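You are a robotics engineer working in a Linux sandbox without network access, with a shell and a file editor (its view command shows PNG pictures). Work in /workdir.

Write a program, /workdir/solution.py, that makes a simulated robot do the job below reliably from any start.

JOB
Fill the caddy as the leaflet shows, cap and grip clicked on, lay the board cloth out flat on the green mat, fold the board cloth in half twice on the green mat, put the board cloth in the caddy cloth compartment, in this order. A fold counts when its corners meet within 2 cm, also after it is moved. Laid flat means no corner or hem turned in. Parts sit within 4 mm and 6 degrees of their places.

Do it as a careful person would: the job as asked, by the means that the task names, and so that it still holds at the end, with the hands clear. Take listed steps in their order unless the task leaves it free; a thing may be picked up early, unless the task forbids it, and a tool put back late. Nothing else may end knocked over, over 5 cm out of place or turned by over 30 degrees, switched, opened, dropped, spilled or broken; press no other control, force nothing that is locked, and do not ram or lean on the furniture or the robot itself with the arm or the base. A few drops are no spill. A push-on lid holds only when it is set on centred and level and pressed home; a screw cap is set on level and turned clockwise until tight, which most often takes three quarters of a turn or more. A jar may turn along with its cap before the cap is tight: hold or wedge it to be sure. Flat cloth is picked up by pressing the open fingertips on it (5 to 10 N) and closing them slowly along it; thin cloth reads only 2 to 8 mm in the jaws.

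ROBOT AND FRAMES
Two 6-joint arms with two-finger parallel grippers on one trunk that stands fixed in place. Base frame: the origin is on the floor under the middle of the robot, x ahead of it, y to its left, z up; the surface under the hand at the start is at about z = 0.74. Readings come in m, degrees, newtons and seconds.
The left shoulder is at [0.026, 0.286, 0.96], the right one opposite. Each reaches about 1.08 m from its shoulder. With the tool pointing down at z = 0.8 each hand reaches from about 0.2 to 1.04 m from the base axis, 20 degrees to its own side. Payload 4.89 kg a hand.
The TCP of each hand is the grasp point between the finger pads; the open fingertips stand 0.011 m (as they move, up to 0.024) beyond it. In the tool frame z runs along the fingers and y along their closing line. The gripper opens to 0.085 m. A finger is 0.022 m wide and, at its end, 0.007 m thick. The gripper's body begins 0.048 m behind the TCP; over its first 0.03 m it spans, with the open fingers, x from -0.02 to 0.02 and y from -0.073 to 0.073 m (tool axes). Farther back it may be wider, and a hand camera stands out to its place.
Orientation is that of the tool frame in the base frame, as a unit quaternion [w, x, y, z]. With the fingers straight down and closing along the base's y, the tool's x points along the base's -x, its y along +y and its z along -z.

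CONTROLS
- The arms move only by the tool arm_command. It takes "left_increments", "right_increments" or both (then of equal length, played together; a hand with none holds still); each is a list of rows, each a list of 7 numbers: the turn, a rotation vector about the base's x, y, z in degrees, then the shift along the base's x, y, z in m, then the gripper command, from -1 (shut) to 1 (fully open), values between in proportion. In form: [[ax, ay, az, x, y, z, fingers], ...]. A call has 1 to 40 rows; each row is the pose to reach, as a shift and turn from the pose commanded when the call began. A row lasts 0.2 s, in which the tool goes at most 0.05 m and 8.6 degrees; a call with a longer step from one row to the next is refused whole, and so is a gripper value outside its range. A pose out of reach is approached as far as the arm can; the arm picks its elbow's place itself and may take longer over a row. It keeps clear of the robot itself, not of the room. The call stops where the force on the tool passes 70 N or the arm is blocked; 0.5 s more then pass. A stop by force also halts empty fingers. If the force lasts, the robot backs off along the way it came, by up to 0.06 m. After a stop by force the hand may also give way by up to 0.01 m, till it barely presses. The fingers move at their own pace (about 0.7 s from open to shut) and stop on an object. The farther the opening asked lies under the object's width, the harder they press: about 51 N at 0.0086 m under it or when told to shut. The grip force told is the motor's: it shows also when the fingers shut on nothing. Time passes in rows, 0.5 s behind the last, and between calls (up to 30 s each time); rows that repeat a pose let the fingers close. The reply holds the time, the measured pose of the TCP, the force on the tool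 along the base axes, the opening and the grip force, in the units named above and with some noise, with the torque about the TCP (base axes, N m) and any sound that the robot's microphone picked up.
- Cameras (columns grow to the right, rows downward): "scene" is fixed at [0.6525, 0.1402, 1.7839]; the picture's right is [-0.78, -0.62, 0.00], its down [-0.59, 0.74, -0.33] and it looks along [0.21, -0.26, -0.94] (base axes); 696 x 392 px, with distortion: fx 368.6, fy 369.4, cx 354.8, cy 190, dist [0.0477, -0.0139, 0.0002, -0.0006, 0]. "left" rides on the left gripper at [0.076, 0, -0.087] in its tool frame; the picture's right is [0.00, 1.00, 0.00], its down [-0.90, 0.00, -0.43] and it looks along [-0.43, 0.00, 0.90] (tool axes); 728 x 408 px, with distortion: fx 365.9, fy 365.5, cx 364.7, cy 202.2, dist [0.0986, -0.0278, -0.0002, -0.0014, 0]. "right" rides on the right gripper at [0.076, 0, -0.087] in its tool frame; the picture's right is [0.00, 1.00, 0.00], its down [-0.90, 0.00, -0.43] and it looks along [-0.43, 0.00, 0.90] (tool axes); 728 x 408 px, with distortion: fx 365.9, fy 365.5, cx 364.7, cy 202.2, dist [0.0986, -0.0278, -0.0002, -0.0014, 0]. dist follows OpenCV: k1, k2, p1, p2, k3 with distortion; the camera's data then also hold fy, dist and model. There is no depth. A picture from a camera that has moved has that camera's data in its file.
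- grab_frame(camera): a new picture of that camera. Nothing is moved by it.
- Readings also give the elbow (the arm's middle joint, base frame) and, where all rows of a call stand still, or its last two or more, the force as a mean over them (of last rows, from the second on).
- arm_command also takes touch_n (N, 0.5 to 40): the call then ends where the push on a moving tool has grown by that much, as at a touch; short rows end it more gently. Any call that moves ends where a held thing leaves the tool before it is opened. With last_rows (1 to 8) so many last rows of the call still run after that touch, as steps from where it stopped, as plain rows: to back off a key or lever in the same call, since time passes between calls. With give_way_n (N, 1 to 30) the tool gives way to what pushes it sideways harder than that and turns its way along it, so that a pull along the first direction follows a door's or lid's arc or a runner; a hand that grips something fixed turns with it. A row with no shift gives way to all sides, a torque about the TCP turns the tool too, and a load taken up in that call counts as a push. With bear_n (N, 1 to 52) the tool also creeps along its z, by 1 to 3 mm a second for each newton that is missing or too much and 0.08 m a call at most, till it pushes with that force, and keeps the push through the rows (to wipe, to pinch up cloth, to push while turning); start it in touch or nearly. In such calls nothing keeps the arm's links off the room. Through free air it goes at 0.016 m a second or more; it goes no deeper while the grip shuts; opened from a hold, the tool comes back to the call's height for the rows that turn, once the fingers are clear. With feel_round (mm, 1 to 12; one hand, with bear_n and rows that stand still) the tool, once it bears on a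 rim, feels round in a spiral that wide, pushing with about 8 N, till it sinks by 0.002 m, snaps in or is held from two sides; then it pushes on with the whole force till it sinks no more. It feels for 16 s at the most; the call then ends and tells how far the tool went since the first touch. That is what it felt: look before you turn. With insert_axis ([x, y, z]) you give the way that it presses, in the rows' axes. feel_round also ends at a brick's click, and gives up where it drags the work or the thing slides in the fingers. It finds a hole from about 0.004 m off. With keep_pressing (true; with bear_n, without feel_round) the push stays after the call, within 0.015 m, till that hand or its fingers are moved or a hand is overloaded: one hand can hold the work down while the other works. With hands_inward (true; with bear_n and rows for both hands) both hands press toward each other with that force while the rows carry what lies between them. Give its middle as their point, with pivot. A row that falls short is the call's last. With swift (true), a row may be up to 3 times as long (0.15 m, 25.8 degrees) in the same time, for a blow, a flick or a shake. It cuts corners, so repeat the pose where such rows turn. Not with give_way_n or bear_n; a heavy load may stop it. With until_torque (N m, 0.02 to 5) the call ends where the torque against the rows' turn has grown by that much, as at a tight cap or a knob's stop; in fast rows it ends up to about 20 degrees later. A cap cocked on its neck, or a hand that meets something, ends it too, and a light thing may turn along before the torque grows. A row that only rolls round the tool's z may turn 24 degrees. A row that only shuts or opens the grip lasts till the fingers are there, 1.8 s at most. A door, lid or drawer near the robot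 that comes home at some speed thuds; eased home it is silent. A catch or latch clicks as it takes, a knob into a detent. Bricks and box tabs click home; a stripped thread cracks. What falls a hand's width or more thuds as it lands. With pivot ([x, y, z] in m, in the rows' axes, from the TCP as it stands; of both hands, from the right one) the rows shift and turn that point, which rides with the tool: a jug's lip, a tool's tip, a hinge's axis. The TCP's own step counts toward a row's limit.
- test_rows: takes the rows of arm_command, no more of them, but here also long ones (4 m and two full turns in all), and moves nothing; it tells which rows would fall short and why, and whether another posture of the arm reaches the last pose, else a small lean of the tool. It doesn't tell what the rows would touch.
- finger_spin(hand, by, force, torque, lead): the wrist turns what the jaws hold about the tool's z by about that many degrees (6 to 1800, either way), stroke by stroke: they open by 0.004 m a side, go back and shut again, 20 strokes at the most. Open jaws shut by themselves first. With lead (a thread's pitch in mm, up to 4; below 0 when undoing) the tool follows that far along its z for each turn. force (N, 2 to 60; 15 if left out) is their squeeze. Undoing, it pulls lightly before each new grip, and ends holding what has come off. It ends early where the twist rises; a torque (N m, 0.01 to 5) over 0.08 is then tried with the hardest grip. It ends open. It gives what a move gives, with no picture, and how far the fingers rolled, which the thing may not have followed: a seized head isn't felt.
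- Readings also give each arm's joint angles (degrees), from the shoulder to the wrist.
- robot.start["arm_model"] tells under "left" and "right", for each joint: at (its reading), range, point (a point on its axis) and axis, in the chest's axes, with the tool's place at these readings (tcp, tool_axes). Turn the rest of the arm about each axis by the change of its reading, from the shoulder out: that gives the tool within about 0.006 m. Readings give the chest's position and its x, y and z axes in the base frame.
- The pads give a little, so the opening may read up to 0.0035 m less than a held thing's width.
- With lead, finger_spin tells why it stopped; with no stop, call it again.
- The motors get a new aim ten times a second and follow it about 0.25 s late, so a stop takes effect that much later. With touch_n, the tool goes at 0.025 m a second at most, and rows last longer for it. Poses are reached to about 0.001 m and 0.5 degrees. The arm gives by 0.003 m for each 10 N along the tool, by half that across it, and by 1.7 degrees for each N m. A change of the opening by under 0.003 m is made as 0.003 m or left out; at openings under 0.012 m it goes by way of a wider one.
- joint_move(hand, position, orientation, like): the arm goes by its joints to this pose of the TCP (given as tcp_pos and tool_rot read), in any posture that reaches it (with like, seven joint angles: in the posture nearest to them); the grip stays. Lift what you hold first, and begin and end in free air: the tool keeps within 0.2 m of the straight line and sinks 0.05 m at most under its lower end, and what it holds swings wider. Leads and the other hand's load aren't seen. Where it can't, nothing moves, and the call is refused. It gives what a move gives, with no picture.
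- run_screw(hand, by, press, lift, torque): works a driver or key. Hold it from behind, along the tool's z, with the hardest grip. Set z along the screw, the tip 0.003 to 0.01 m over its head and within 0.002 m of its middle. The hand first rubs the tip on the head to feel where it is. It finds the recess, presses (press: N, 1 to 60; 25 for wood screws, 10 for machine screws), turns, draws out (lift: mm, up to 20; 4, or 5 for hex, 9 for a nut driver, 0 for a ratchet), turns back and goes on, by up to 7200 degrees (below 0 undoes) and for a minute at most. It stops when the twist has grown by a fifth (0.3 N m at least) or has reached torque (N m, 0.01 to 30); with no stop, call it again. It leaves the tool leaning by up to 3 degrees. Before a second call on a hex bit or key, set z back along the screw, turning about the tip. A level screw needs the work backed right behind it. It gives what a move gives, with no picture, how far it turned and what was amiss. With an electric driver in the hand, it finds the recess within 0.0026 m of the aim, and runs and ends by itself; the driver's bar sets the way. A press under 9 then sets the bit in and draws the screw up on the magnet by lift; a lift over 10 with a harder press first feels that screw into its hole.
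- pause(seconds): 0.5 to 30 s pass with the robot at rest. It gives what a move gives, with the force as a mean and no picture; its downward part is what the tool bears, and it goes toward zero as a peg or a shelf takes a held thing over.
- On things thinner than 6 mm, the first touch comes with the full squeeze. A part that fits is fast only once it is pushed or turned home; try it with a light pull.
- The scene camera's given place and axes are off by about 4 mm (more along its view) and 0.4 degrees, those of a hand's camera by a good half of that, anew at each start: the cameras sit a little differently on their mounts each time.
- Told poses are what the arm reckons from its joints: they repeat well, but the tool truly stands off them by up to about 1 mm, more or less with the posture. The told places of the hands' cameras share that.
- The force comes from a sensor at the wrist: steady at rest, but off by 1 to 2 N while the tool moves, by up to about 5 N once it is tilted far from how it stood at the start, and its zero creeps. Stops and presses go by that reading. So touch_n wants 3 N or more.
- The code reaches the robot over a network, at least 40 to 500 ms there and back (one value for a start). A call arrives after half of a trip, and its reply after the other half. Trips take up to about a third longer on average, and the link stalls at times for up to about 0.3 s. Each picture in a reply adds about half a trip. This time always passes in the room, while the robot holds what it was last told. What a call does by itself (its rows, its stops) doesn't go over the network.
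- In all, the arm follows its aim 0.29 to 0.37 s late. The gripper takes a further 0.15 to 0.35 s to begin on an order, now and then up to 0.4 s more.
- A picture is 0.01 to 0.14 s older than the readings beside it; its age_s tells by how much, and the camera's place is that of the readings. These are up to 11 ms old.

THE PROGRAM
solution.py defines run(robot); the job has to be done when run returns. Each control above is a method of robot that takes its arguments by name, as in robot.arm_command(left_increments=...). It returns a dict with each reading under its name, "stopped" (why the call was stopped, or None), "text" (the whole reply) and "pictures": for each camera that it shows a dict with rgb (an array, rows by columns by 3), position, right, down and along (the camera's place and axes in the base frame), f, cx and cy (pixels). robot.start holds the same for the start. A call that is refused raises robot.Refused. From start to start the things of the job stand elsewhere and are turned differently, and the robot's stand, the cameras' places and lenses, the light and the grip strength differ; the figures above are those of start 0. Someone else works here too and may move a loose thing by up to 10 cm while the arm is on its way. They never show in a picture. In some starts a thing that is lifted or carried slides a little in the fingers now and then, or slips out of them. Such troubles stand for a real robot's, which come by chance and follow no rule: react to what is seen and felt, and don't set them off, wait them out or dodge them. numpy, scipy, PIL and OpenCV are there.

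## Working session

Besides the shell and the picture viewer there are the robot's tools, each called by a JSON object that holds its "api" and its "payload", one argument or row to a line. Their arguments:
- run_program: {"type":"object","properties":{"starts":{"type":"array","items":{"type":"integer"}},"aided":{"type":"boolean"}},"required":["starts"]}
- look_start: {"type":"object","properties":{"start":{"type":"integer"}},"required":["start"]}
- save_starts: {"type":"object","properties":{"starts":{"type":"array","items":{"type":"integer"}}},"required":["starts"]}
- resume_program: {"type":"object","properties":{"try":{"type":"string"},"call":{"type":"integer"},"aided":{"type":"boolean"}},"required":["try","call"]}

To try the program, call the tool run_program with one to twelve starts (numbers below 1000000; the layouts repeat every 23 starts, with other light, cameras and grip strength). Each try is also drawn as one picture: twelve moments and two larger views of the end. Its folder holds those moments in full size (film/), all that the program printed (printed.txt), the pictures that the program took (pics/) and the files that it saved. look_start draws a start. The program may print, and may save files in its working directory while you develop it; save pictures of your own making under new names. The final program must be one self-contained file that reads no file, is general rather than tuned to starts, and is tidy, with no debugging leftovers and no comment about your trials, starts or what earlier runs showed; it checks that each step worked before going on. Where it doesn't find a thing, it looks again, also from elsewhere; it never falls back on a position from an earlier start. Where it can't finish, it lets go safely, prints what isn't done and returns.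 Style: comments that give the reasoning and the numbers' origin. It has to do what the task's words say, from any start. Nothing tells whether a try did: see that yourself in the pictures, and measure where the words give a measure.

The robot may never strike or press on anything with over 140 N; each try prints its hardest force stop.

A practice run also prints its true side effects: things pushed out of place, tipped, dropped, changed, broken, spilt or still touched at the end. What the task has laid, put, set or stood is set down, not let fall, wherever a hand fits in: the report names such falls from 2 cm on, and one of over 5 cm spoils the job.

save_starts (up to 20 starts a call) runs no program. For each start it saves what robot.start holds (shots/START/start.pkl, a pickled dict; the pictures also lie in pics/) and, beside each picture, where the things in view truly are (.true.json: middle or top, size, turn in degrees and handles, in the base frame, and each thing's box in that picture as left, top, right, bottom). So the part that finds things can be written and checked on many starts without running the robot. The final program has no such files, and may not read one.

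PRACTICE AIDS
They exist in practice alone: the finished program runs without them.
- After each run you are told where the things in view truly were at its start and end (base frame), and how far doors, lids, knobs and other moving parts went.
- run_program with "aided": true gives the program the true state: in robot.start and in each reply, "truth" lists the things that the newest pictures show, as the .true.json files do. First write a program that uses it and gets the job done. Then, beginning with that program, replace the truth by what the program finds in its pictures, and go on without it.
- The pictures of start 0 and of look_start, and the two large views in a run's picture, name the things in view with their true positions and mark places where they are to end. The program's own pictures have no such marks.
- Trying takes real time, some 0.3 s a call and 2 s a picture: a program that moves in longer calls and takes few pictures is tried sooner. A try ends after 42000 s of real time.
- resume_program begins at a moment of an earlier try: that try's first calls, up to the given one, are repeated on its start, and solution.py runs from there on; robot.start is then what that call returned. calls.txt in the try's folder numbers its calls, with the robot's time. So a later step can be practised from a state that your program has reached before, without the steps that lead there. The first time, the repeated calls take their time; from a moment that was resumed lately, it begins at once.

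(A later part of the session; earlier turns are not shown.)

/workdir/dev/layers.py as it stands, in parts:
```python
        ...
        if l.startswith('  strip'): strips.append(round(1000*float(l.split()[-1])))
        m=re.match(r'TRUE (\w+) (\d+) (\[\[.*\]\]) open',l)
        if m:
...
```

```bash
cd /workdir && grep -n -A14 "PICK mode narrow" runs/079_start3/log.txt | cut -c1-260; for s in 2 11 12 13; do echo == $s; grep -B7 "^SPOILT" runs/079_start$s/log.txt | cut -c1-220; done; sed -i "s/'fold1','turned'/'fold1','scooped','pulled','RELAID','turned'/" dev/layers.py; sed -i "s/        m=re.match(r'TRUE/        if l.startswith(('PICK','  scooped','  faces')): print('        ',l[:50])\n        m=re.match(r'TRUE/" dev/layers.py; python3 dev/layers.py 079
```

```text
124:PICK mode narrow
125-PICK tilt -3
126-PICK inside 0.0380
127-  scooped [0.0083, 0.0072]
128-  pic v037_scene 470.9000
129-TRUE scooped 471 [[0.874, 0.189, 0.757], [0.88, 0.185, 0.743], [0.882, 0.185, 0.745], [0.869, 0.192, 0.756]] open 0.2100 top 0.7720 pairs [3, 6, 15, 16, 18, 18]
130-  pic v038_scene 475.6000
131-TRUE pulled 476 [[0.687, 0.188, 0.756], [0.71, 0.19, 0.743], [0.702, 0.194, 0.746], [0.683, 0.192, 0.758]] open 0.2300 top 0.7700 pairs [6, 9, 19, 23, 26, 31]
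132-   ! 479.7000 stopped in row 3 (left hand): the force on the tool passed its limit at 80 N (the readings are from after the stop); the commanded pose is now the measured one
133-   ! 481.1000 stopped in row 4 (left hand): the force on the tool passed its limit at 108 N (the readings are from after the stop); the commanded pose is now the measured one
134-   ! 482.3000 stopped in row 3 (left hand): the force on the tool passed its limit at 106 N (the readings are from after the stop); the commanded pose is now the measured one
== 2
  pic v018_left 262.5000
  strip [0.8376 0.1089] 0.0000
  pic v019_left 270.2000
  strip [0.8171 0.1086] 0.0140
  pinched [('left', [0.8197, 0.1067, 0.7436], 0.002)]
PICK crease 0.0140
   ! 281.5000 right hand out of reach, approached as far as the arm can: row 4 (row 4: the arm would meet the other arm; short by 0.04 m and 0.0 degrees)
SPOILT
== 11
TRUE look 357 [[0.835, -0.036, 0.743], [0.833, 0.258, 0.744], [0.828, 0.261, 0.743], [0.833, -0.023, 0.743]] open 0.5100 top 0.7580 pairs [6, 13, 281, 284, 294, 297]
  seen area 0.0435 quad [[0.691, -0.041], [0.686, 0.254], [0.834, 0.26], [0.837, -0.039]] sides [295 148 299 146] missing [1 0 5 5]
TRUE fold1 357 [[0.835, -0.036, 0.743], [0.833, 0.258, 0.744], [0.828, 0.261, 0.743], [0.833, -0.023, 0.743]] open 0.5100 top 0.7580 pairs [6, 13, 281, 284, 294, 297]
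FOLD1 [0.006 0.013]
  pic v023_left 369.2000
  strip [0.8355 0.1104] 0.0090
  pinched [('left', [0.8385, 0.11, 0.7446], 0.0)]
SPOILT
--
TRUE look 768 [[0.833, -0.038, 0.747], [0.831, 0.257, 0.743], [0.827, 0.259, 0.743], [0.835, -0.036, 0.747]] open 0.5100 top 0.7520 pairs [3, 4, 293, 295, 295, 297]
  seen area 0.0435 quad [[0.69, -0.042], [0.684, 0.255], [0.831, 0.258], [0.836, -0.04]] sides [297 147 299 146] missing [2 0 5 4]
TRUE fold1 768 [[0.833, -0.038, 0.747], [0.831, 0.257, 0.743], [0.827, 0.259, 0.743], [0.835, -0.036, 0.747]] open 0.5100 top 0.7520 pairs [3, 4, 293, 295, 295, 297]
FOLD1 [0.003 0.004]
  pic v047_left 781.1000
  strip [0.836 0.109] 0.0100
  pinched [('left', [0.8386, 0.1102, 0.7446], 0.0)]
SPOILT
== 12
  strip [0.8399 0.0598] 0.0070
  pic v021_left 327.7000
  strip [0.8399 0.0598] 0.0070
  pic v022_left 337.1000
  strip [0.8394 0.0598] 0.0070
  pic v023_left 346.5000
  strip [0.8394 0.0598] 0.0070
SPOILT
--
RELAID [0.056] 727
  pic v053_left 729.8000
VIEW RELAID out 2 [[0.7213, -0.0562], [0.7589, 0.0877], [0.8814, 0.0405], [0.888, -0.0973]]
TRUE view 730 [[0.839, 0.018, 0.744], [0.844, 0.049, 0.743], [0.871, 0.057, 0.764], [0.859, 0.006, 0.743]] open 0.2500 top 0.7870 pairs [23, 31, 35, 46, 54, 56]
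  pic v054_left 733.3000
VIEW RELAID in 2 [[0.7213, -0.0562], [0.7589, 0.0877], [0.8814, 0.0405], [0.888, -0.0973]]
TRUE view 733 [[0.839, 0.018, 0.744], [0.844, 0.049, 0.743], [0.871, 0.057, 0.764], [0.859, 0.006, 0.743]] open 0.2500 top 0.7870 pairs [23, 31, 35, 46, 54, 56]
SPOILT
== 13
  pinched [('left', [0.8409, 0.108, 0.7435], 0.0029)]
PICK crease 0.0140
  pinched [('right', [0.7041, 0.1117, 0.7481], 0.0083)]
  pic v019_left 309.0000
TRUE pinched 309 [[0.83, 0.239, 0.75], [0.841, 0.238, 0.743], [0.835, -0.026, 0.743], [0.833, -0.026, 0.747]] open 0.4700 top 0.7680 pairs [4, 13, 264, 264, 265, 265]
   ! 311.3000 stopped in row 5 (right hand): the held thing left the tool; the commanded pose is now the measured one
LOST [0.0029, 0.0] stopped in row 5 (right hand): the held thing left the tool; the commanded pose is now the measured one
SPOILT
--
TRUE fold1 921 [[0.834, 0.258, 0.743], [0.833, 0.256, 0.746], [0.834, -0.041, 0.744], [0.834, -0.036, 0.743]] open 0.5000 top 0.7620 pairs [4, 5, 292, 294, 297, 299]
FOLD1 [0.004 0.005]
  pic v043_left 933.7000
  strip [0.837  0.1087] 0.0130
  pinched [('left', [0.8397, 0.1075, 0.7434], 0.0022)]
PICK crease 0.0220
   ! 947.1000 right hand out of reach, approached as far as the arm can: row 4 (row 4: the arm would meet the other arm; short by 0.039 m and 0.0 degrees)
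SPOILT
079_start10 643 
   fold1 upper-lower L [  5 -13   1] R [-20 -10  13] flat z [ 1  1  6 11]
         PICK crease 0.0220
   turned   -18  -3  -2 |   -7  10  -6 |   -8  -5   1 |   34  -3   8 | max 52 [22]
   laid      -2  -4  -6 |    4   7  -5 |    1   2  -3 |   -4  -6  13 | max 23 
   FOLD2     -1  -4  -6 |    5   7  -5 |    2   2  -3 |   -4  -6  14 | max 24 
         PICK mode one
         PICK tilt -3
         PICK inside 0.0380
           scooped [0.0032]
   scooped    1  -7  -5 |    8   4  -4 |    6  -2  -2 |  -15   4  12 | max 28 
   pulled     9 -12  -5 |   10   3  -5 |    8  -3  -2 |  -27  14  11 | max 47 
   edge       8 -13  -5 |   10   1  -4 |    8  -4  -2 |  -24  16  12 | max 46 
         PICK faces narrow
   faces      8 -13  -5 |    9   2  -4 |    7  -4  -2 |  -24  16  12 | max 46 
           faces [0.0032, 0.0032] [array([-1.45, -0.53,  0.
   over     -11 -19 -13 |   -4   2 -10 |   -4  -5  -6 |   21  21  28 | max 65 
   RELAID     9 -19  -5 |   11   1  -5 |    6  -5  -3 |  -25  22  13 | max 56 
079_start11 357 
   fold1 upper-lower L [ 5 -3  1] R [  2 -13   0] flat z [ 1  1 19  1]
079_start11 768 
   fold1 upper-lower L [ 4 -2  0] R [-2 -2  0] flat z [1 1 1 1]
079_start12 305 
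   fold1 upper-lower L [-2  2  6] R [ 0 -1  7] flat z [10  1  2  5]
079_start12 481 
   fold1 upper-lower L [ 6 -5  2] R [-1 -4  1] flat z [1 2 2 1]
         PICK crease 0.0140
   turned   -15  -9  -3 |   -9   8  -4 |    7   6   2 |   16  -4   5 | max 32 [11]
   laid      -4  -3  -2 |    4   5  -2 |    1   4   1 |    1  -5   3 | max 11 
   FOLD2     -4  -3  -2 |    4   5  -2 |    1   4   1 |    1  -5   3 | max 11 
         PICK mode one
         PICK tilt 3
         PICK inside 0.0380
           scooped [0.0072]
   scooped   -5  -4  -3 |    5   3  -3 |    4   2   0 |   -5  -1   5 | max 13 
   pulled     3  -2  -3 |    7   1  -2 |    5  -2   2 |  -15   3   2 | max 22 
   edge       3  -2  -3 |    7   1  -2 |    6  -2   2 |  -14   3   2 | max 21 
         PICK faces wide
   faces      1  -2  -3 |    6   0  -2 |    5  -2   3 |  -13   3   3 | max 19 
           faces [0.0067, 0.0049] [array([-1.78,  0.59, -0.
   over      -7  -1  -1 |   -5   3  -5 |   -4  -2  -4 |   15   0  11 | max 25 
   RELAID    -4   2  -2 |    2   4  -1 |    4  -3   0 |   -4  -3   4 | max 10 
         PICK mode one
         PICK tilt -3
         PICK inside 0.0380
           scooped [0.0017]
   scooped   -4   2  -2 |    4   3  -1 |    7  -4   0 |   -9  -1   4 | max 16 
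   pulled     5  -1  -2 |   14  -1  -1 |   15  -7   0 |  -32   8   2 | max 49 
   edge       3  -1  -2 |   13  -1  -1 |   14  -8   0 |  -28  10   3 | max 45 
         PICK faces narrow
   faces      2  -1  -2 |   12  -2  -1 |   13  -8   0 |  -27  10   3 | max 43 
           faces [0.0017, 0.0029] [array([-1.78,  0.69, -1.
   over      -5  17   2 |  -14 -15 -17 |    8 -23 -15 |   11  20  30 | max 63 
   RELAID    -9  16  -5 |  -14 -15  -4 |    6 -27  -5 |   18  24  16 | max 56 
079_start13 268 
   fold1 upper-lower L [-7  3  8] R [4 0 3] flat z [6 1 3 2]
         PICK crease 0.0140
079_start13 921 
   fold1 upper-lower L [-1 -2  3] R [ 0 -5  1] flat z [2 1 4 1]
         PICK crease 0.0220
/079_start2 252 
   fold1 upper-lower L [-2  5  0] R [2 6 0] flat z [1 1 1 1]
         PICK crease 0.0140
/079_start2 458 
   fold1 upper-lower L [-1  5  1] R [2 4 0] flat z [1 1 1 1]
         PICK crease 0.0140
   turned    -8  -4  -2 |   -6   5  -2 |    8   6   1 |    5  -6   4 | max 19 [16]
   laid      -2  -3  -3 |    0   2  -1 |    2   5   0 |    2  -5   2 | max 10 
   FOLD2     -2  -3  -3 |    0   2  -1 |    2   5   0 |    1  -5   2 | max 10 
         PICK mode wide
         PICK tilt -3
         PICK inside 0.0380
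           scooped [0.0075, 0.0031]
   scooped   -6  -1  -2 |    3   1  -1 |    3   3   1 |   -1  -3   3 | max 10 
   pulled     6  -5  -2 |    7  -2   0 |    6   1   2 |  -17   6   1 | max 25 
   edge       5  -5  -2 |    5  -1   0 |    5   2   2 |  -15   5   1 | max 22 
         PICK faces narrow
   faces      5  -5  -2 |    5  -1   0 |    5   2   2 |  -15   5   1 | max 22 
           faces [0.0082, 0.0082] [array([ 2.07, -0.74, -1.
   over      -4  -7  -9 |   -2   0  -7 |    6  -2  -6 |   -1   9  24 | max 36 
   RELAID     6  -7  -1 |    7  -4   1 |    8   0   3 |  -20  11  -1 | max 31 
/079_start3 303 
   fold1 upper-lower L [1 1 4] R [ 7 -4  6] flat z [4 1 1 5]
         PICK crease 0.0220
   turned   -15  -5  -2 |   -8   9  -2 |    6   1   2 |   17  -6   1 | max 32 [12]
   laid      -1  -2  -7 |   -1   7  -5 |   -2   1   8 |    5  -5   5 | max 16 
   FOLD2     -1  -3  -7 |   -1   6  -5 |   -2   1   8 |    4  -5   4 | max 15 
         PICK mode wide
         PICK tilt -3
         PICK inside 0.0380
           scooped [0.0072, 0.005]
   scooped   -5  -2  -6 |    0   3  -4 |    1   2   6 |    5  -4   4 | max 14 
   pulled    10  -3  -7 |    8  -4  -5 |  -10   6   6 |   -7   2   5 | max 25 
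   edge       8  -4  -7 |    7  -5  -5 |  -10   6   6 |   -7   3   6 | max 23 
         PICK faces wide
   faces      8  -3  -7 |    7  -4  -5 |   -9   6   6 |   -6   2   6 | max 23 
           faces [0.0036, 0.0036] [array([ 1.37,  0.7 , -1.
   over      -9  -3 -10 |   -5  -2  -9 |    5   2  10 |   10   4  10 | max 28 
   RELAID     7  -3  -7 |    7  -3  -5 |   -8   5   6 |   -5   2   7 | max 21 
         PICK mode narrow
         PICK tilt -3
         PICK inside 0.0380
           scooped [0.0083, 0.0072]
   scooped    4  -3  -7 |    6  -3  -5 |   -7   4   6 |   -2   1   7 | max 18 
   pulled    14  -1  -8 |    6   3  -5 |  -12   1   7 |   -8  -3   5 | max 30 
/079_start5 481 
   fold1 upper-lower L [ 5 -3  1] R [-2 -5  2] flat z [1 3 1 1]
         PICK crease 0.0220
   turned   -14  -6  -4 |   -6   9  -5 |   10   2   7 |   10  -4   2 | max 27 [12]
   laid      -3   0  -8 |    2   7  -5 |   -2  -2   7 |    1  -6   6 | max 17 
   FOLD2     -2   0  -8 |    3   7  -6 |   -2  -2   7 |    0  -6   7 | max 18 
         PICK mode wide
         PICK tilt 3
         PICK inside 0.0380
           scooped [0.0068, 0.0023]
   scooped   -5   5  -7 |    4   8  -4 |    2  -8   8 |   -2  -6   5 | max 21 
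   pulled    10   5  -7 |    9   9  -3 |   -5 -12  11 |  -14  -3  -1 | max 28 
   edge       9   6  -7 |    8   8  -3 |   -5 -12  11 |  -11  -2  -2 | max 29 
         PICK faces wide
   faces      4   6  -7 |    8   8  -3 |   -2 -13  11 |   -8  -3  -1 | max 27 
           faces [0.0032, 0.0029] [array([ 0.19, -1.47, -1.
   over      -8  -4  -8 |   -6  -1 -11 |    7  -7  -4 |    6  12  22 | max 37 
   RELAID     4  -1  -6 |    7   3  -2 |    0 -13  11 |  -12  12  -4 | max 31 
/079_start6 544 
   fold1 upper-lower L [2 7 3] R [ 4  6 11] flat z [ 1  1  1 13]
         PICK crease 0.0220
   turned   -21  -3  -2 |  -21  -5  -3 |   19   9  -3 |   24  -3   9 | max 46 [8]
   laid      -8   1  -4 |    5  -6  -4 |    5   6  -4 |   -4  -1  11 | max 18 
   FOLD2     -8   0  -4 |    5  -6  -4 |    5   5  -4 |   -4   0  10 | max 17 
         PICK mode wide
         PICK tilt 3
         PICK inside 0.0380
           scooped [0.0036, 0.0031]
   scooped   -3  -1  -2 |    9  -7  -2 |    8   4  -2 |  -13   4   4 | max 25 
   pulled    11  -6  -3 |   11  -8  -1 |   10   3  -2 |  -31  12   4 | max 46 
   edge       9  -7  -3 |    9  -9  -1 |    9   2  -2 |  -26  13   6 | max 41 
         PICK faces narrow
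   faces      7  -7  -3 |    8  -8  -2 |    7   3  -3 |  -22  13   7 | max 37 
           faces [0.0039, 0.0036] [array([ 1.06, -1.39,  0.
   over     -11 -11 -11 |  -11  -7  -5 |    8   4  -8 |   15  13  24 | max 49 
   RELAID     4  -9  -3 |    7  -8  -1 |    7   3  -2 |  -19  13   6 | max 34 
/079_start7 243 
   fold1 upper-lower L [-2 -2  2] R [-2 -2  3] flat z [1 1 2 1]
         PICK crease 0.0220
   turned   -11  -8   1 |   -2  10  -3 |    3   2  -3 |   10  -5   4 | max 21 [22]
   laid      -5  -4  -2 |    3   5  -2 |    2   3   0 |   -1  -4   4 | max 12 
   FOLD2     -5  -4  -2 |    3   4  -2 |    2   3   0 |   -1  -3   4 | max 11 
         PICK mode wide
         PICK tilt 3
         PICK inside 0.0380
           scooped [0.0076, 0.0065]
   scooped   -5  -3  -2 |    5   4  -1 |    5   0   0 |   -4   0   3 | max 12 
   pulled     4   5  -2 |    6   9  -1 |    1  -9   1 |  -12  -4   3 | max 22 
   edge       4   5  -3 |    6   8  -1 |    1 -10   0 |  -11  -4   2 | max 21 
         PICK faces narrow
   faces      5   5  -3 |    6   8  -1 |    1 -10   0 |  -11  -3   3 | max 20 
           faces [0.0032, 0.0029] [array([ 1.82, -0.39, -0.
   over      -8  -1 -10 |    0   7  -5 |    1  -7  -3 |    8   0  18 | max 32 
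   RELAID     6  -2  -3 |    5   3  -2 |    5  -4   0 |  -14   2   3 | max 21 
         PICK mode wide
         PICK tilt -3
         PICK inside 0.0300
           scooped [0.0065, 0.0065]
   scooped    5  -3  -2 |    5   2  -1 |    5  -6   1 |  -13   7   3 | max 21 
   pulled    19  -9  -1 |    6  -3   0 |    6 -10   3 |  -30  21  -1 | max 57 
   edge      12  -6  -1 |    6  -3   1 |    7 -10   2 |  -26  19   0 | max 45 
         PICK faces narrow
   faces     12  -6  -2 |    7  -4   0 |    7 -10   1 |  -26  20   0 | max 45 
           faces [0.0036, 0.0051] [array([ 2.11, -0.85, -0.
   over     -12  -9 -16 |    3  -3  -5 |    3  -6  -2 |    5  17  23 | max 49 
   RELAID    10  -6  -2 |    4  -2   0 |    4  -8   1 |  -18  16   1 | max 35 
/079_start7 844 
   fold1 upper-lower L [ 6 -4  0] R [-4 -4  1] flat z [1 2 1 1]
         PICK crease 0.0220
   turned   -11  -7   3 |   -9   6  -3 |    2   7  -2 |   16  -6   0 | max 27 [14]
   laid      -2  -4  -3 |   -2   3  -1 |    0   7   2 |    3  -7   3 | max 14 
   FOLD2     -2  -4  -3 |   -1   3  -1 |    0   7   2 |    3  -7   3 | max 14 
         PICK mode narrow
         PICK tilt -3
         PICK inside 0.0300
           scooped [0.0032, 0.0065]
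   scooped   -3  -3  -3 |    1   2   0 |    2   5   2 |   -2  -3   2 | max 10 
   pulled     3  -2  -2 |    2   3   0 |    3   1   2 |  -10  -1   2 | max 13 
/079_start9 527 
   fold1 upper-lower L [ 3 -3  0] R [-1 -4  1] flat z [1 1 6 1]
         PICK crease 0.0220
   turned    -7   1   8 |   -4  10  -6 |    3   6  -3 |    7 -16  -1 | max 28 [18]
   laid     -11   5  -2 |    5   6  -2 |    4   5   2 |    3 -17   4 | max 26 
   FOLD2    -11   5  -2 |    5   6  -3 |    4   5   1 |    3 -17   3 | max 26 
         PICK mode narrow
         PICK tilt 3
         PICK inside 0.0300
           scooped [0.0068, 0.0076]
   scooped  -11   3  -1 |    5   5  -2 |    3   4   1 |    2 -14   2 | max 21 
   pulled    -7   4  -2 |    7   6  -3 |    6  -1   2 |   -6 -10   2 | max 21 
   edge      -8   4  -2 |    7   6  -3 |    6  -1   1 |   -6  -9   2 | max 20 
         PICK faces narrow
   faces     -8   6  -1 |    7   4  -3 |    6  -1   0 |   -5  -8   2 | max 17 
           faces [0.0036, 0.0028] [array([-0.03,  1.77,  1.
   over      -8   0   4 |   -2   8  -7 |    4   1  -5 |    5 -11   8 | max 25 
   RELAID    -8   3  -2 |    6   5  -2 |    7  -1   2 |   -4  -6   3 | max 16 
         PICK mode wide
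         PICK tilt -3
         PICK inside 0.0380
           scooped [0.0036, 0.0]
   scooped   -7   3  -2 |    5   6  -2 |    7  -4   0 |   -3  -5   2 | max 15 
```

```bash
cd /workdir && ls -lt dev/*.py src/t_*.py | awk '{print $6,$7,$8,$9}' | head -90 | column -c 200; ls runs/079_start3 | grep -v "^v0\|^t0"; grep -l -i "shovel\|scoop" dev/*.py src/*.py dev/src_07*/*.py; ls runs | sed 's/_start.*//' | uniq -c | awk '{printf "%s:%s ",$2,$1}'
```

```text
calls.txt
film
film.png
log.txt
pics
printed.txt
solution.py
dev/e19.py
dev/e23.py
dev/f_cloth_v1.py
dev/layers.py
src/f_cloth.py
dev/src_076/f_cloth.py
dev/src_077/f_cloth.py
002:1 004:1 005:1 006:4 007:12 008:9 009:5 010:4 011:3 012:1 013:1 014:1 015:1 016:1 017:1 018:1 019:1 020:1 021:1 022:1 023:1 024:1 025:1 026:1 027:1 028:1 029:1 030:1 031:1 032:1 033:1 034:1 035:1 036:1 037:1 038:1 039:1 040:1 041:3 042:11 043:4 044:12 045:1 046:1 047:1 048:1 049:1 050:1 051:1 052:1 053:1 054:1 055:1 056:1 057:1 058:1 059:1 060:1 061:1 062:1 063:1 064:1 065:1 066:1 067:1 068:2 069:6 070:6 071:1 072:8 073:8 074:6 075:1 076:6 077:12 078:12 079:10 bash: column: command not found
```

```bash
cd /workdir && for e in e17 e18 e19 e20 e21 e22 e23; do echo "#### $e"; cat dev/$e.py | cut -c1-220 | head -48; done
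```

```text
#### e17
def edge(R,gap,xy,z):
    s=np.sign(-R[2,0]) if abs(R[2,0])>0.02 else 0
    return (at(xy,z)-tip(gap)*R[:,2]-s*0.011*R[:,0],R)
def spread(C): return round(max(np.linalg.norm(a-b) for a in C for b in C),3)
def fold2(b):
    L,Rr='left','right'; G=0.04
    RL=tool(180,-20); RR=tool(0,20)
    b.go(left=([0.8,0.1,0.9],tool(-120,0))); b.go(left=([0.83,0.02,0.85],RL))
    c,C=cloth(b); y=C[:,1].mean(); xh=C[:2,0].mean(); b.gap[L]=b.gap[Rr]=G; xc=xh-0.143
    b.go(left=[edge(RL,G,[xh-0.010,y],0.79),edge(RL,G,[xh-0.010,y],0.752)])
    b.go(left=edge(RL,G,[xh-0.010,y],0.735),touch_n=3)
    b.go(left=(b.pos(L)+[-0.008,0,-0.0005],None),step=0.003)
    b.go(left=[(b.pos(L)+[0,0,0.012],None),edge(RL,G,[xh-0.004,y],0.755)],hold=1); b.grab(L,'lip')
    b.go(left=edge(RL,G,[xh-0.004,y],0.735),touch_n=4)
    b.grip(left=0,n=5,hold=2,bear_n=8,insert_axis=[0,0,-1]); print(b.opening(L))
    b.go(left=(b.pos(L)+[0,0,0.008],None),step=0.01); b.go(left=(b.pos(L)+[0,0,-0.004],None),step=0.01)
    b.grip(left=0.035,n=2); RL=tool(180,3)
    b.go(left=[(b.pos(L)+[0,0,0.03],None),tips([xh-0.012,y,0.79],RL,0.035)],right=[([0.6,-0.2,0.9],RR),edge(RR,G,[xh-0.20,y],0.78)]); cloth(b,L,'tent')
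    b.go(left=tips([xh-0.012,y,0.751],RL,0.035),right=edge(RR,G,[xc,y],0.76),step=0.02); b.go(right=edge(RR,G,[xc,y],0.735),touch_n=4)
    b.grip(right=0,n=5,hold=2,bear_n=8,insert_axis=[0,0,-1])
    b.grip(left=0,n=3,hold=2); print(b.opening(L),b.opening(Rr))
    cloth(b,L,'pinched')
    T0={h:tipof(b,h) for h in BASE}; R0={h:b.rot(h) for h in BASE}; m=(T0[L]+T0[Rr])/2
    def pose(h,x,y,z,spin,tilt=0):
        M=turn([0,-tilt,0])@rz(spin); return tips(np.array([x,y,z])+M@(T0[h]-m),M@R0[h])
    b.go(**{h:pose(h,m[0],m[1],0.90,0) for h in BASE},step=0.02,hold=2)
    b.go(**{h:[pose(h,m[0]+(0.88-m[0])*t,m[1],0.90,90*t,15*t) for t in np.linspace(0,1,7)[1:]] for h in BASE},hold=2); cloth(b,'scene')
    b.go(**{h:[pose(h,x,m[1],z,90,t) for x,z,t in [(0.90,0.87,20),(0.885,0.86,20),(0.84,0.853,20),(0.79,0.82,30),(0.745,0.775,40),(0.715,0.757,45)]] for h in BASE},step=0.015,hold=1)
    b.grip(left=0.025,right=0.025,n=2)
    b.go(**{h:[(b.pos(h)-0.04*(turn([0,-45,0])@-UP),None),(b.pos(h)+[-0.03,0,0.12],None)] for h in BASE})
def run(robot):
    b=Bot(robot); L,Rr='left','right'
    b.gap[Rr]=0.03; b.go(right=[([0.728,-0.304,0.9],tool(90)),([0.728,-0.304,0.777],tool(90))]); b.grip(right=0,hold=1)
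    b.go(right=([0.603,-0.29,0.777],tool(89)),step=0.02); b.grip(right=0.03); b.go(right=[([0.6,-0.3,0.9],tool(90)),PARK[Rr]])
    fold2(b); b.go(right=PARK['right'])
    T=look_cloth(b,'left',[0.78,0.01],'fold2',0.3); print(T.C.tolist(),'spread',spread(T.C))
    P=T.P; y1,y0=P[:,1].max(),P[:,1].min(); ys={L:y1-0.020,Rr:y0+0.016}
    pts={h:np.array([P[abs(P[:,1]-y)<0.008,0].min(),y]) for h,y in ys.items()}
    b.go(left=([0.7,0.12,0.9],tool(-90,12)))
    edge_pinch(b,pts,[1,0],{h:tool(SIDE[h]*90,12) for h in BASE},take=0.034,gap=0.044,tilt=7); cloth(b,L,'spine')
    T0={h:tipof(b,h) for h in BASE}; R0={h:b.rot(h) for h in BASE}; m=(T0[L]+T0[Rr])/2; y=m[1]
    def pose(h,x,y,z,tilt=0):
        M=turn([0,-tilt,0]); return tips(np.array([x,y,z])+M@(T0[h]-m),M@R0[h])
    b.go(**{h:[pose(h,m[0]+0.01,y,0.80),pose(h,m[0]+0.04,y,0.87),pose(h,m[0]+0.05,y,0.92,10)] for h in BASE},step=0.02,hold=2); c,C=cloth(b)
    cx,cy=b.thing('caddy cloth compartment')['top'][:2]
    b.go(**{h:[pose(h,cx+0.075,cy,0.92,15)] for h in BASE},step=0.03,hold=2,ease=True)
    b.go(**{h:[pose(h,cx+x,cy,z,t) for x,z,t in [(0.07,0.86,15),(0.04,0.85,15),(0.005,0.82,20),(-0.03,0.78,28),(-0.045,0.762,28)]] for h in BASE},step=0.015,hold=1)
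    print(b.force(L),b.force(Rr))
#### e18
def edge(R,gap,xy,z):
    s=np.sign(-R[2,0]) if abs(R[2,0])>0.02 else 0
    return (at(xy,z)-tip(gap)*R[:,2]-s*0.011*R[:,0],R)
def spread(C): return round(max(np.linalg.norm(a-b) for a in C for b in C),3)
def fold2(b):
    L,Rr='left','right'; G=0.042
    RL=tool(180,-9); RR=tool(0,28)
    b.go(left=([0.8,0.1,0.9],tool(-120,0))); b.go(left=([0.83,0.02,0.85],RL))
    c,C=cloth(b); y=C[:,1].mean(); xh=C[:2,0].mean(); b.gap[L]=b.gap[Rr]=G; xc=xh-0.143
    b.go(left=[edge(RL,G,[xh-0.010,y],0.79),edge(RL,G,[xh-0.010,y],0.752)],right=[([0.6,-0.2,0.9],RR),edge(RR,G,[xh-0.20,y],0.78)])
    b.go(left=edge(RL,G,[xh-0.010,y],0.735),touch_n=3)
    b.go(left=(b.pos(L)+[-0.009,0,-0.0005],None),step=0.003)
    b.go(left=[(b.pos(L)+[0,0,0.012],None),edge(RL,G,[xh-0.005,y],0.755)],hold=1)
    b.go(left=edge(RL,G,[xh-0.005,y],0.735),touch_n=4)
    b.go(right=edge(RR,G,[xc,y],0.76)); b.go(right=edge(RR,G,[xc,y],0.735),touch_n=4)
    b.grip(left=0,right=0,n=5,hold=2,bear_n=8,insert_axis=[0,0,-1]); print(b.opening(L),b.opening(Rr))
    b.go(**{h:(b.pos(h)+[0,0,0.008],None) for h in BASE},step=0.01); cloth(b,L,'pinched')
    b.grip(left=0.036,n=2); RL=tool(180,0)
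    b.go(left=tips([xh-0.016,y,0.753],RL,0.0),step=0.01); b.grab(L,'regrip')
    b.grip(left=0,n=3,hold=2); print(b.opening(L),b.opening(Rr)); cloth(b)
    T0={h:tipof(b,h) for h in BASE}; R0={h:b.rot(h) for h in BASE}; m=(T0[L]+T0[Rr])/2
    def pose(h,x,y,z,spin,tilt=0):
        M=turn([0,-tilt,0])@rz(spin); return tips(np.array([x,y,z])+M@(T0[h]-m),M@R0[h])
    b.go(**{h:pose(h,m[0],m[1],0.90,0) for h in BASE},step=0.02,hold=2)
    b.go(**{h:[pose(h,m[0]+(0.86-m[0])*t,m[1],0.90,90*t,15*t) for t in np.linspace(0,1,7)[1:]] for h in BASE},hold=2); cloth(b,'scene')
    b.go(**{h:[pose(h,x-0.025,m[1],z,90,t) for x,z,t in [(0.90,0.875,20),(0.885,0.865,20),(0.84,0.858,20),(0.79,0.825,30),(0.745,0.778,40),(0.715,0.759,45)]] for h in BASE},step=0.015,hold=1)
    b.grip(left=0.025,right=0.025,n=2)
    b.go(**{h:[(b.pos(h)-0.04*(turn([0,-45,0])@-UP),None),(b.pos(h)+[-0.03,0,0.12],None)] for h in BASE})
def carry(b):
    L,Rr='left','right'
    T=look_cloth(b,'left',[0.76,0.01],'fold2',0.3); print(T.C.tolist(),'spread',spread(T.C))
    P=T.P; y1,y0=P[:,1].max(),P[:,1].min(); ys={L:y1-0.020,Rr:y0+0.016}
    pts={h:np.array([P[abs(P[:,1]-y)<0.008,0].min(),y]) for h,y in ys.items()}
    b.go(left=([0.7,0.12,0.9],tool(-90,12)))
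    edge_pinch(b,pts,[1,0],{h:tool(SIDE[h]*90,12) for h in BASE},take=0.018,gap=0.028,tilt=4,n=6); cloth(b,L,'spine')
    T0={h:tipof(b,h) for h in BASE}; R0={h:tool(SIDE[h]*90,12) for h in BASE}; m=(T0[L]+T0[Rr])/2; y=m[1]
    def pose(h,x,y,z,tilt=0):
        M=turn([0,-tilt,0]); return tips(np.array([x,y,z])+M@(T0[h]-m),M@R0[h])
    b.go(**{h:[pose(h,m[0]-0.01,y,0.752,10),pose(h,0.572,y,0.749,45)] for h in BASE},step=0.015); cloth(b)
    b.grip(left=0.06,right=0.06,n=3); b.go(**{h:pose(h,0.585,y,0.752,40) for h in BASE},step=0.01); cloth(b,L,'over')
    b.grip(left=0,right=0,n=5,hold=2); print(b.opening(L),b.opening(Rr),b.force(L),b.force(Rr)); cloth(b,L,'faces')
    b.go(**{h:[pose(h,0.60,y,0.80,30),pose(h,0.64,y,0.87,15),pose(h,0.68,y,0.92,10)] for h in BASE},step=0.02,hold=2); c,C=cloth(b)
    cx,cy=b.thing('caddy cloth compartment')['top'][:2]
    b.go(**{h:[pose(h,cx+0.075,cy,0.92,15)] for h in BASE},step=0.03,hold=2,ease=True)
    b.go(**{h:[pose(h,cx+x,cy,z,t) for x,z,t in [(0.07,0.86,15),(0.04,0.85,15),(0.005,0.82,20),(-0.03,0.78,30),(-0.043,0.763,32)]] for h in BASE},step=0.015,hold=1)
    print(b.force(L),b.force(Rr))
    b.grip(right=0.02,left=0.02,n=2)
    b.go(**{h:(b.pos(h)+[-0.05,0,0.09],None) for h in BASE}); b.go(left=PARK[L])
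#### e19
def spread(C): return round(max(np.linalg.norm(a-b) for a in C for b in C),3)
def scoop(b,pts,R0,take,gap,step=0.0038,n=8,bear=8):
    def pose(h,g,z):
        a=min(16,np.degrees(np.arcsin(min(1,step/(g+0.007))))); M=turn([0,-a,0])
        return tips(at(pts[h]+[take,0],z)-g/2*M[:,0],M@R0[h],g)
    for h in pts: b.gap[h]=gap
    b.go(**{h:[pose(h,gap,0.80),pose(h,gap,0.758)] for h in pts})
    for h in pts:
        b.go(**{h:pose(h,gap,0.738)},touch_n=5); b.go(**{h:(b.pos(h),None)},hold=2); print(h,b.pos(h)-pose(h,gap,0.742)[0],b.force(h),b.last[h+'_wrist_torque'])
    gs=[gap*(1-min(k,n)/n) for k in range(1,n+3)]
    off={h:b.pos(h)[2]-pose(h,gap,0.742)[0][2] for h in pts}
    b.send({h:[(pose(h,g,0.742+off[h])[0]-[0,0,tip(gap)-tip(g)]*np.array([0,0,0]),pose(h,g,0.742)[1]) for g in gs] for h in pts},{h:gs for h in pts},bear_n=bear,insert_axis=[0,0,-1])
    print('scooped',[(h,tipof(b,h).round(4).tolist(),b.opening(h)) for h in pts])
def run(robot):
    b=Bot(robot); L,Rr='left','right'
    T=look_cloth(b,'left',[0.76,0.01],'fold2',0.3)
    P=T.P; y1,y0=P[:,1].max(),P[:,1].min(); ys={L:y1-0.018,Rr:y0+0.015}
    pts={h:np.array([P[abs(P[:,1]-y)<0.008,0].min(),y]) for h,y in ys.items()}
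    b.go(left=([0.7,0.12,0.9],tool(-90,12))); R0={L:tool(-90,2),Rr:tool(90,7)}
    scoop(b,pts,R0,0.027,0.033); cloth(b,L,'spine')
    T0={h:tipof(b,h) for h in BASE}; m=(T0[L]+T0[Rr])/2; y=m[1]
    def pose(h,x,y,z,tilt=0):
        M=turn([0,-tilt,0]); return tips(np.array([x,y,z])+M@(T0[h]-m),M@R0[h])
    b.go(**{h:[pose(h,m[0]-0.01,y,0.752,20),pose(h,0.577,y,0.749,45)] for h in BASE},step=0.015); cloth(b)
    b.grip(left=0.06,right=0.06,n=3); b.go(**{h:pose(h,0.585,y,0.752,40) for h in BASE},step=0.01); cloth(b,L,'over')
    b.grip(left=0,right=0,n=5,hold=2); print(b.opening(L),b.opening(Rr),b.force(L),b.force(Rr)); cloth(b,L,'faces')
    b.go(**{h:[pose(h,0.60,y,0.80,30),pose(h,0.64,y,0.87,15),pose(h,0.68,y,0.92,10)] for h in BASE},step=0.02,hold=2); c,C=cloth(b)
    cx,cy=b.thing('caddy cloth compartment')['top'][:2]
    b.go(**{h:[pose(h,cx+0.075,cy,0.92,15)] for h in BASE},step=0.03,hold=2,ease=True)
    b.go(**{h:[pose(h,cx+x,cy,z,t) for x,z,t in [(0.07,0.86,15),(0.04,0.85,15),(0.005,0.82,20),(-0.03,0.78,30),(-0.043,0.763,32)]] for h in BASE},step=0.015,hold=1)
    print(b.force(L),b.force(Rr))
    b.grip(right=0.02,left=0.02,n=2)
    b.go(**{h:(b.pos(h)+[-0.05,0,0.09],None) for h in BASE}); b.go(left=PARK[L])
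    T=look_cloth(b,Rr,[cx,cy],'stowed',0.3); print(T.C.tolist(),'spread',spread(T.C))
#### e20
def spread(C): return round(max(np.linalg.norm(a-b) for a in C for b in C),3)
def run(robot):
    b=Bot(robot); L,Rr='left','right'
    T=look_cloth(b,'left',[0.76,0.01],'fold2',0.3)
    P=T.P; y1,y0=P[:,1].max(),P[:,1].min(); y=(y0+y1)/2
    x=np.mean([P[abs(P[:,1]-y-d)<0.004,0].min() for d in (-0.046,0.046)]); print(x,y)
    R=tool(0); g=0.085
    b.go(left=[tips([x+0.011,y,0.85],R,g),tips([x+0.011,y,0.76],R,g)]); b.go(left=tips([x+0.011,y,0.735],R,g),touch_n=6)
    b.go(left=(b.pos(L),None),hold=2,bear_n=12); print(b.force(L),b.last['left_wrist_torque'],b.pos(L)[2]-tip(g))
    b.go(left=(b.pos(L)+[0.585-0.015-x,0,0],None),step=0.008,bear_n=10); print(b.force(L),b.last['left_wrist_torque'],b.pos(L)[2]-tip(g))
    b.go(left=(b.pos(L)+[0,0,0.08],None),hold=1); cloth(b,L,'dragged')
    R0={L:tool(-90,10),Rr:tool(90,10)}; off={L:np.array([0,y1-0.020-y,0]),Rr:np.array([0,y0+0.016-y,0])}
    def pose(h,x,y,z,tilt=0):
        M=turn([0,-tilt,0]); return tips(np.array([x,y,z])+off[h],M@R0[h])
    b.gap[L]=b.gap[Rr]=0.05
    b.go(**{h:[pose(h,0.55,y,0.85,40),pose(h,0.56,y,0.76,55),pose(h,0.585,y,0.749,55)] for h in BASE}); cloth(b,L,'over')
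    b.grip(left=0,right=0,n=4,hold=2); print(b.opening(L),b.opening(Rr),b.force(L),b.force(Rr))
    b.go(**{h:pose(h,0.567,y,0.747,55) for h in BASE},step=0.008); b.grip(left=0.05,right=0.05,n=2)
    b.go(**{h:pose(h,0.585,y,0.752,40) for h in BASE},step=0.01); cloth(b,L,'over2')
    b.grip(left=0,right=0,n=4,hold=2); print(b.opening(L),b.opening(Rr),b.force(L),b.force(Rr)); cloth(b,L,'faces')
    b.go(**{h:[pose(h,0.60,y,0.80,30),pose(h,0.64,y,0.87,15),pose(h,0.68,y,0.92,10)] for h in BASE},step=0.02,hold=2); c,C=cloth(b)
    cx,cy=b.thing('caddy cloth compartment')['top'][:2]
    b.go(**{h:[pose(h,cx+0.075,cy,0.91,20)] for h in BASE},step=0.03,hold=2,ease=True)
    b.go(**{h:[pose(h,cx+x,cy,z,t) for x,z,t in [(0.07,0.86,20),(0.04,0.85,20),(0.005,0.82,20),(-0.03,0.78,30),(-0.043,0.763,32)]] for h in BASE},step=0.015,hold=1)
    print(b.force(L),b.force(Rr))
    b.grip(right=0.02,left=0.02,n=2)
    b.go(**{h:(b.pos(h)+[-0.05,0,0.09],None) for h in BASE}); b.go(left=PARK[L])
    T=look_cloth(b,Rr,[cx,cy],'stowed',0.3); print(T.C.tolist(),'spread',spread(T.C))
#### e21
def edge(R,gap,xy,z):
    s=np.sign(-R[2,0]) if abs(R[2,0])>0.02 else 0
    return (at(xy,z)-tip(gap)*R[:,2]-s*0.011*R[:,0],R)
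def spread(C): return round(max(np.linalg.norm(a-b) for a in C for b in C),3)
def run(robot):
    b=Bot(robot); L,Rr='left','right'
    T=look_cloth(b,'left',[0.76,0.01],'fold2',0.3)
    P=T.P; y1,y0=P[:,1].max(),P[:,1].min(); y=(y0+y1)/2
    x=np.mean([P[abs(P[:,1]-y-d)<0.004,0].min() for d in (-0.018,0.018)]); print(x,y)
    R=tool(0,15); g=0.032; b.gap[L]=g
    b.go(left=[edge(R,g,[x+0.005,y],0.85),edge(R,g,[x+0.005,y],0.765)]); b.go(left=edge(R,g,[x+0.005,y],0.735),touch_n=4)
    b.grip(left=0,n=4,hold=2,bear_n=8,insert_axis=[0,0,-1]); print(b.opening(L)); cloth(b,L,'handle')
    b.go(left=[(b.pos(L)+[-0.003,0,0.006],None),(b.pos(L)+[0.585-0.03-x,0,0.004],None)],step=0.012)
    b.grip(left=0.03,n=2)
    b.go(left=(b.pos(L)+[0,0,0.08],None),hold=1); cloth(b,L,'dragged')
    R0={L:tool(-90,10),Rr:tool(90,10)}; off={L:np.array([0,y1-0.020-y,0]),Rr:np.array([0,y0+0.016-y,0])}
    def pose(h,x,y,z,tilt=0):
        M=turn([0,-tilt,0]); return tips(np.array([x,y,z])+off[h],M@R0[h])
    b.gap[L]=b.gap[Rr]=0.05
    b.gap[L]=b.gap[Rr]=0.07
    b.go(**{h:[pose(h,0.52,y,0.85,40),pose(h,0.53,y,0.76,55),pose(h,0.575,y,0.745,55),pose(h,0.587,y,0.752,45)] for h in BASE}); cloth(b,L,'over')
    b.grip(left=0,right=0,n=4,hold=2); print(b.opening(L),b.opening(Rr),b.force(L),b.force(Rr)); cloth(b,L,'faces')
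    b.go(**{h:[pose(h,0.60,y,0.80,30),pose(h,0.64,y,0.87,15),pose(h,0.68,y,0.92,10)] for h in BASE},step=0.02,hold=2); c,C=cloth(b)
    cx,cy=b.thing('caddy cloth compartment')['top'][:2]
    b.go(**{h:[pose(h,cx+0.075,cy,0.91,20)] for h in BASE},step=0.03,hold=2,ease=True)
    b.go(**{h:[pose(h,cx+x,cy,z,t) for x,z,t in [(0.07,0.86,20),(0.04,0.85,20),(0.005,0.82,20),(-0.03,0.78,30),(-0.043,0.763,32)]] for h in BASE},step=0.015,hold=1)
    print(b.force(L),b.force(Rr))
    b.grip(right=0.02,left=0.02,n=2)
    b.go(**{h:(b.pos(h)+[-0.05,0,0.09],None) for h in BASE}); b.go(left=PARK[L])
    T=look_cloth(b,Rr,[cx,cy],'stowed',0.3); print(T.C.tolist(),'spread',spread(T.C))
#### e22
def spread(C): return round(max(np.linalg.norm(a-b) for a in C for b in C),3)
def run(robot):
    b=Bot(robot); L,Rr='left','right'
    T=look_cloth(b,'left',[0.76,0.01],'fold2',0.3)
    P=T.P; y1,y0=P[:,1].max(),P[:,1].min(); ys={L:y1-0.020,Rr:y0+0.015}
    pts={h:np.array([P[abs(P[:,1]-y)<0.008,0].min(),y]) for h,y in ys.items()}
    b.go(left=([0.7,0.12,0.9],tool(-90,12))); R0={L:tool(-90,4),Rr:tool(90,5)}
    G=0.07; M=turn([0,-5,0])
    # the outer finger's pad at x, its lowest edge at z
    def foot(h,dx,z,g): return tips(at(pts[h]+[dx,0],z+0.0016)+g/2*M[:,0],M@R0[h],g)
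    b.gap[L]=b.gap[Rr]=G
    b.go(**{h:[foot(h,-0.006,0.80,G),foot(h,-0.006,0.755,G)] for h in BASE})
    for h in BASE: b.go(**{h:foot(h,-0.006,0.735,G)},touch_n=3)
    dz={h:b.pos(h)[2]-foot(h,0,0.742,G)[0][2] for h in BASE}; print(dz)
    gs=np.linspace(G,0.036,7)[1:]
    b.send({h:[foot(h,-0.006+G-g,0.742+dz[h],g) for g in gs] for h in BASE},{h:list(gs) for h in BASE}); print(b.force(L),b.force(Rr)); cloth(b,L,'wave'); b.grab(Rr,'wave')
    xc={h:pts[h][0]-0.006+G-0.018 for h in BASE}
    b.go(**{h:tips([xc[h],pts[h][1],0.750],R0[h],0) for h in BASE},step=0.01)
    b.grip(left=0,right=0,n=3,hold=2); print(b.opening(L),b.opening(Rr)); cloth(b,L,'held')
    T0={h:tipof(b,h) for h in BASE}; m=(T0[L]+T0[Rr])/2; y=m[1]
    def pose(h,x,y,z,tilt=0):
        M=turn([0,-tilt,0]); return tips(np.array([x,y,z])+M@(T0[h]-m),M@R0[h])
    b.go(**{h:[pose(h,m[0]+0.01,y,0.80),pose(h,m[0]+0.03,y,0.89)] for h in BASE},step=0.02,hold=2); c,C=cloth(b,L,'hang')
    cx,cy=b.thing('caddy cloth compartment')['top'][:2]
    b.go(**{h:[pose(h,cx+0.075,cy,0.88,20)] for h in BASE},step=0.03,hold=2,ease=True)
    b.go(**{h:[pose(h,cx+x,cy,z,t) for x,z,t in [(0.07,0.83,20),(0.04,0.82,20),(0.005,0.795,10),(-0.025,0.77,0),(-0.02,0.753,0)]] for h in BASE},step=0.012,hold=1)
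    cloth(b,L,'down')
    n=5
    b.send({h:[(b.pos(h)+[-0.025*k/n,0,0],b.rot(h)) for k in range(1,n+1)] for h in BASE},{h:[0.06*k/n for k in range(1,n+1)] for h in BASE})
    cloth(b,L,'open')
    b.go(**{h:(b.pos(h)+[0,0,0.09],None) for h in BASE}); b.go(left=PARK[L])
    T=look_cloth(b,Rr,[cx,cy],'stowed',0.3); print(T.C.tolist(),'spread',spread(T.C))
#### e23
def spread(C): return round(max(np.linalg.norm(a-b) for a in C for b in C),3)
def scoop(b,pts,R0,take,G):
    tilt={h:np.degrees(0.0034/(G+0.007)) for h in pts}
    def pose(h,g,z):
        M=turn([0,-tilt[h],0]); return tips(at(pts[h]+[take,0],z)-g/2*M[:,0],M@R0[h],g)
    for h in pts: b.gap[h]=G
    b.go(**{h:[pose(h,G,0.80),pose(h,G,0.758)] for h in pts},hold=3)
    z0={h:(b.force(h),np.array(b.last[h+'_wrist_torque'])) for h in pts}
    for h in pts:
        b.go(**{h:pose(h,G,0.738)},touch_n=4)
        for k in range(5):
            z=b.pos(h)[2]-pose(h,G,0)[0][2]
            b.go(**{h:pose(h,G,z)},hold=3,bear_n=8,insert_axis=[0,0,-1])
            F=b.force(h)-z0[h][0]; T=np.array(b.last[h+'_wrist_torque'])-z0[h][1]
            d=-(T[1]+tip(G)*F[0])/F[2]; print(h,round(tilt[h],2),round(z,4),F,T,round(d,3))
            if -0.008<d<0.02: break
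            tilt[h]+=0.6*np.sign(d)
    n=8; gs=[G*(1-min(k,n)/n) for k in range(1,n+3)]; z={h:b.pos(h)[2]-pose(h,G,0)[0][2] for h in pts}
    b.send({h:[(at(pose(h,g,0)[0],b.pos(h)[2]),pose(h,g,0)[1]) for g in gs] for h in pts},{h:gs for h in pts},bear_n=8,insert_axis=[0,0,-1])
    print('scooped',[(h,tipof(b,h).round(4).tolist(),b.opening(h)) for h in pts])
def run(robot):
    b=Bot(robot); L,Rr='left','right'
    T=look_cloth(b,'left',[0.76,0.01],'fold2',0.3)
    P=T.P; y1,y0=P[:,1].max(),P[:,1].min(); ys={L:y1-0.020,Rr:y0+0.015}
    pts={h:np.array([P[abs(P[:,1]-y)<0.008,0].min(),y]) for h,y in ys.items()}
    b.go(left=([0.7,0.12,0.9],tool(-90,12))); R0={L:tool(-90,4),Rr:tool(90,5)}
    scoop(b,pts,R0,0.045,0.05); cloth(b,L,'held'); b.grab(Rr,'held')
    T0={h:tipof(b,h) for h in BASE}; m=(T0[L]+T0[Rr])/2; y=m[1]
    def pose(h,x,y,z,tilt=0):
        M=turn([0,-tilt,0]); return tips(np.array([x,y,z])+M@(T0[h]-m),M@R0[h])
    b.go(**{h:[pose(h,m[0]+0.01,y,0.80),pose(h,m[0]+0.03,y,0.90)] for h in BASE},step=0.02,hold=2); c,C=cloth(b,L,'hang')
    cx,cy=b.thing('caddy cloth compartment')['top'][:2]
    b.go(**{h:[pose(h,cx+0.075,cy,0.90,25)] for h in BASE},step=0.03,hold=2,ease=True)
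    b.go(**{h:[pose(h,cx+x,cy,z,t) for x,z,t in [(0.075,0.86,25),(0.04,0.842,25),(0.01,0.815,20),(-0.02,0.77,10),(-0.03,0.752,3),(-0.045,0.7495,3)]] for h in BASE},step=0.012,hold=1)
    cloth(b,L,'down'); print(b.force(L),b.force(Rr))
    n=5
    b.send({h:[(b.pos(h)+[-0.02*k/n,0,-0.002*k/n],b.rot(h)) for k in range(1,n+1)] for h in BASE},{h:[0.04*k/n for k in range(1,n+1)] for h in BASE})
    cloth(b,L,'open')
    b.go(**{h:(b.pos(h)+[0,0,0.09],None) for h in BASE}); b.go(left=PARK[L])
    T=look_cloth(b,Rr,[cx,cy],'stowed',0.3); print(T.C.tolist(),'spread',spread(T.C))
```

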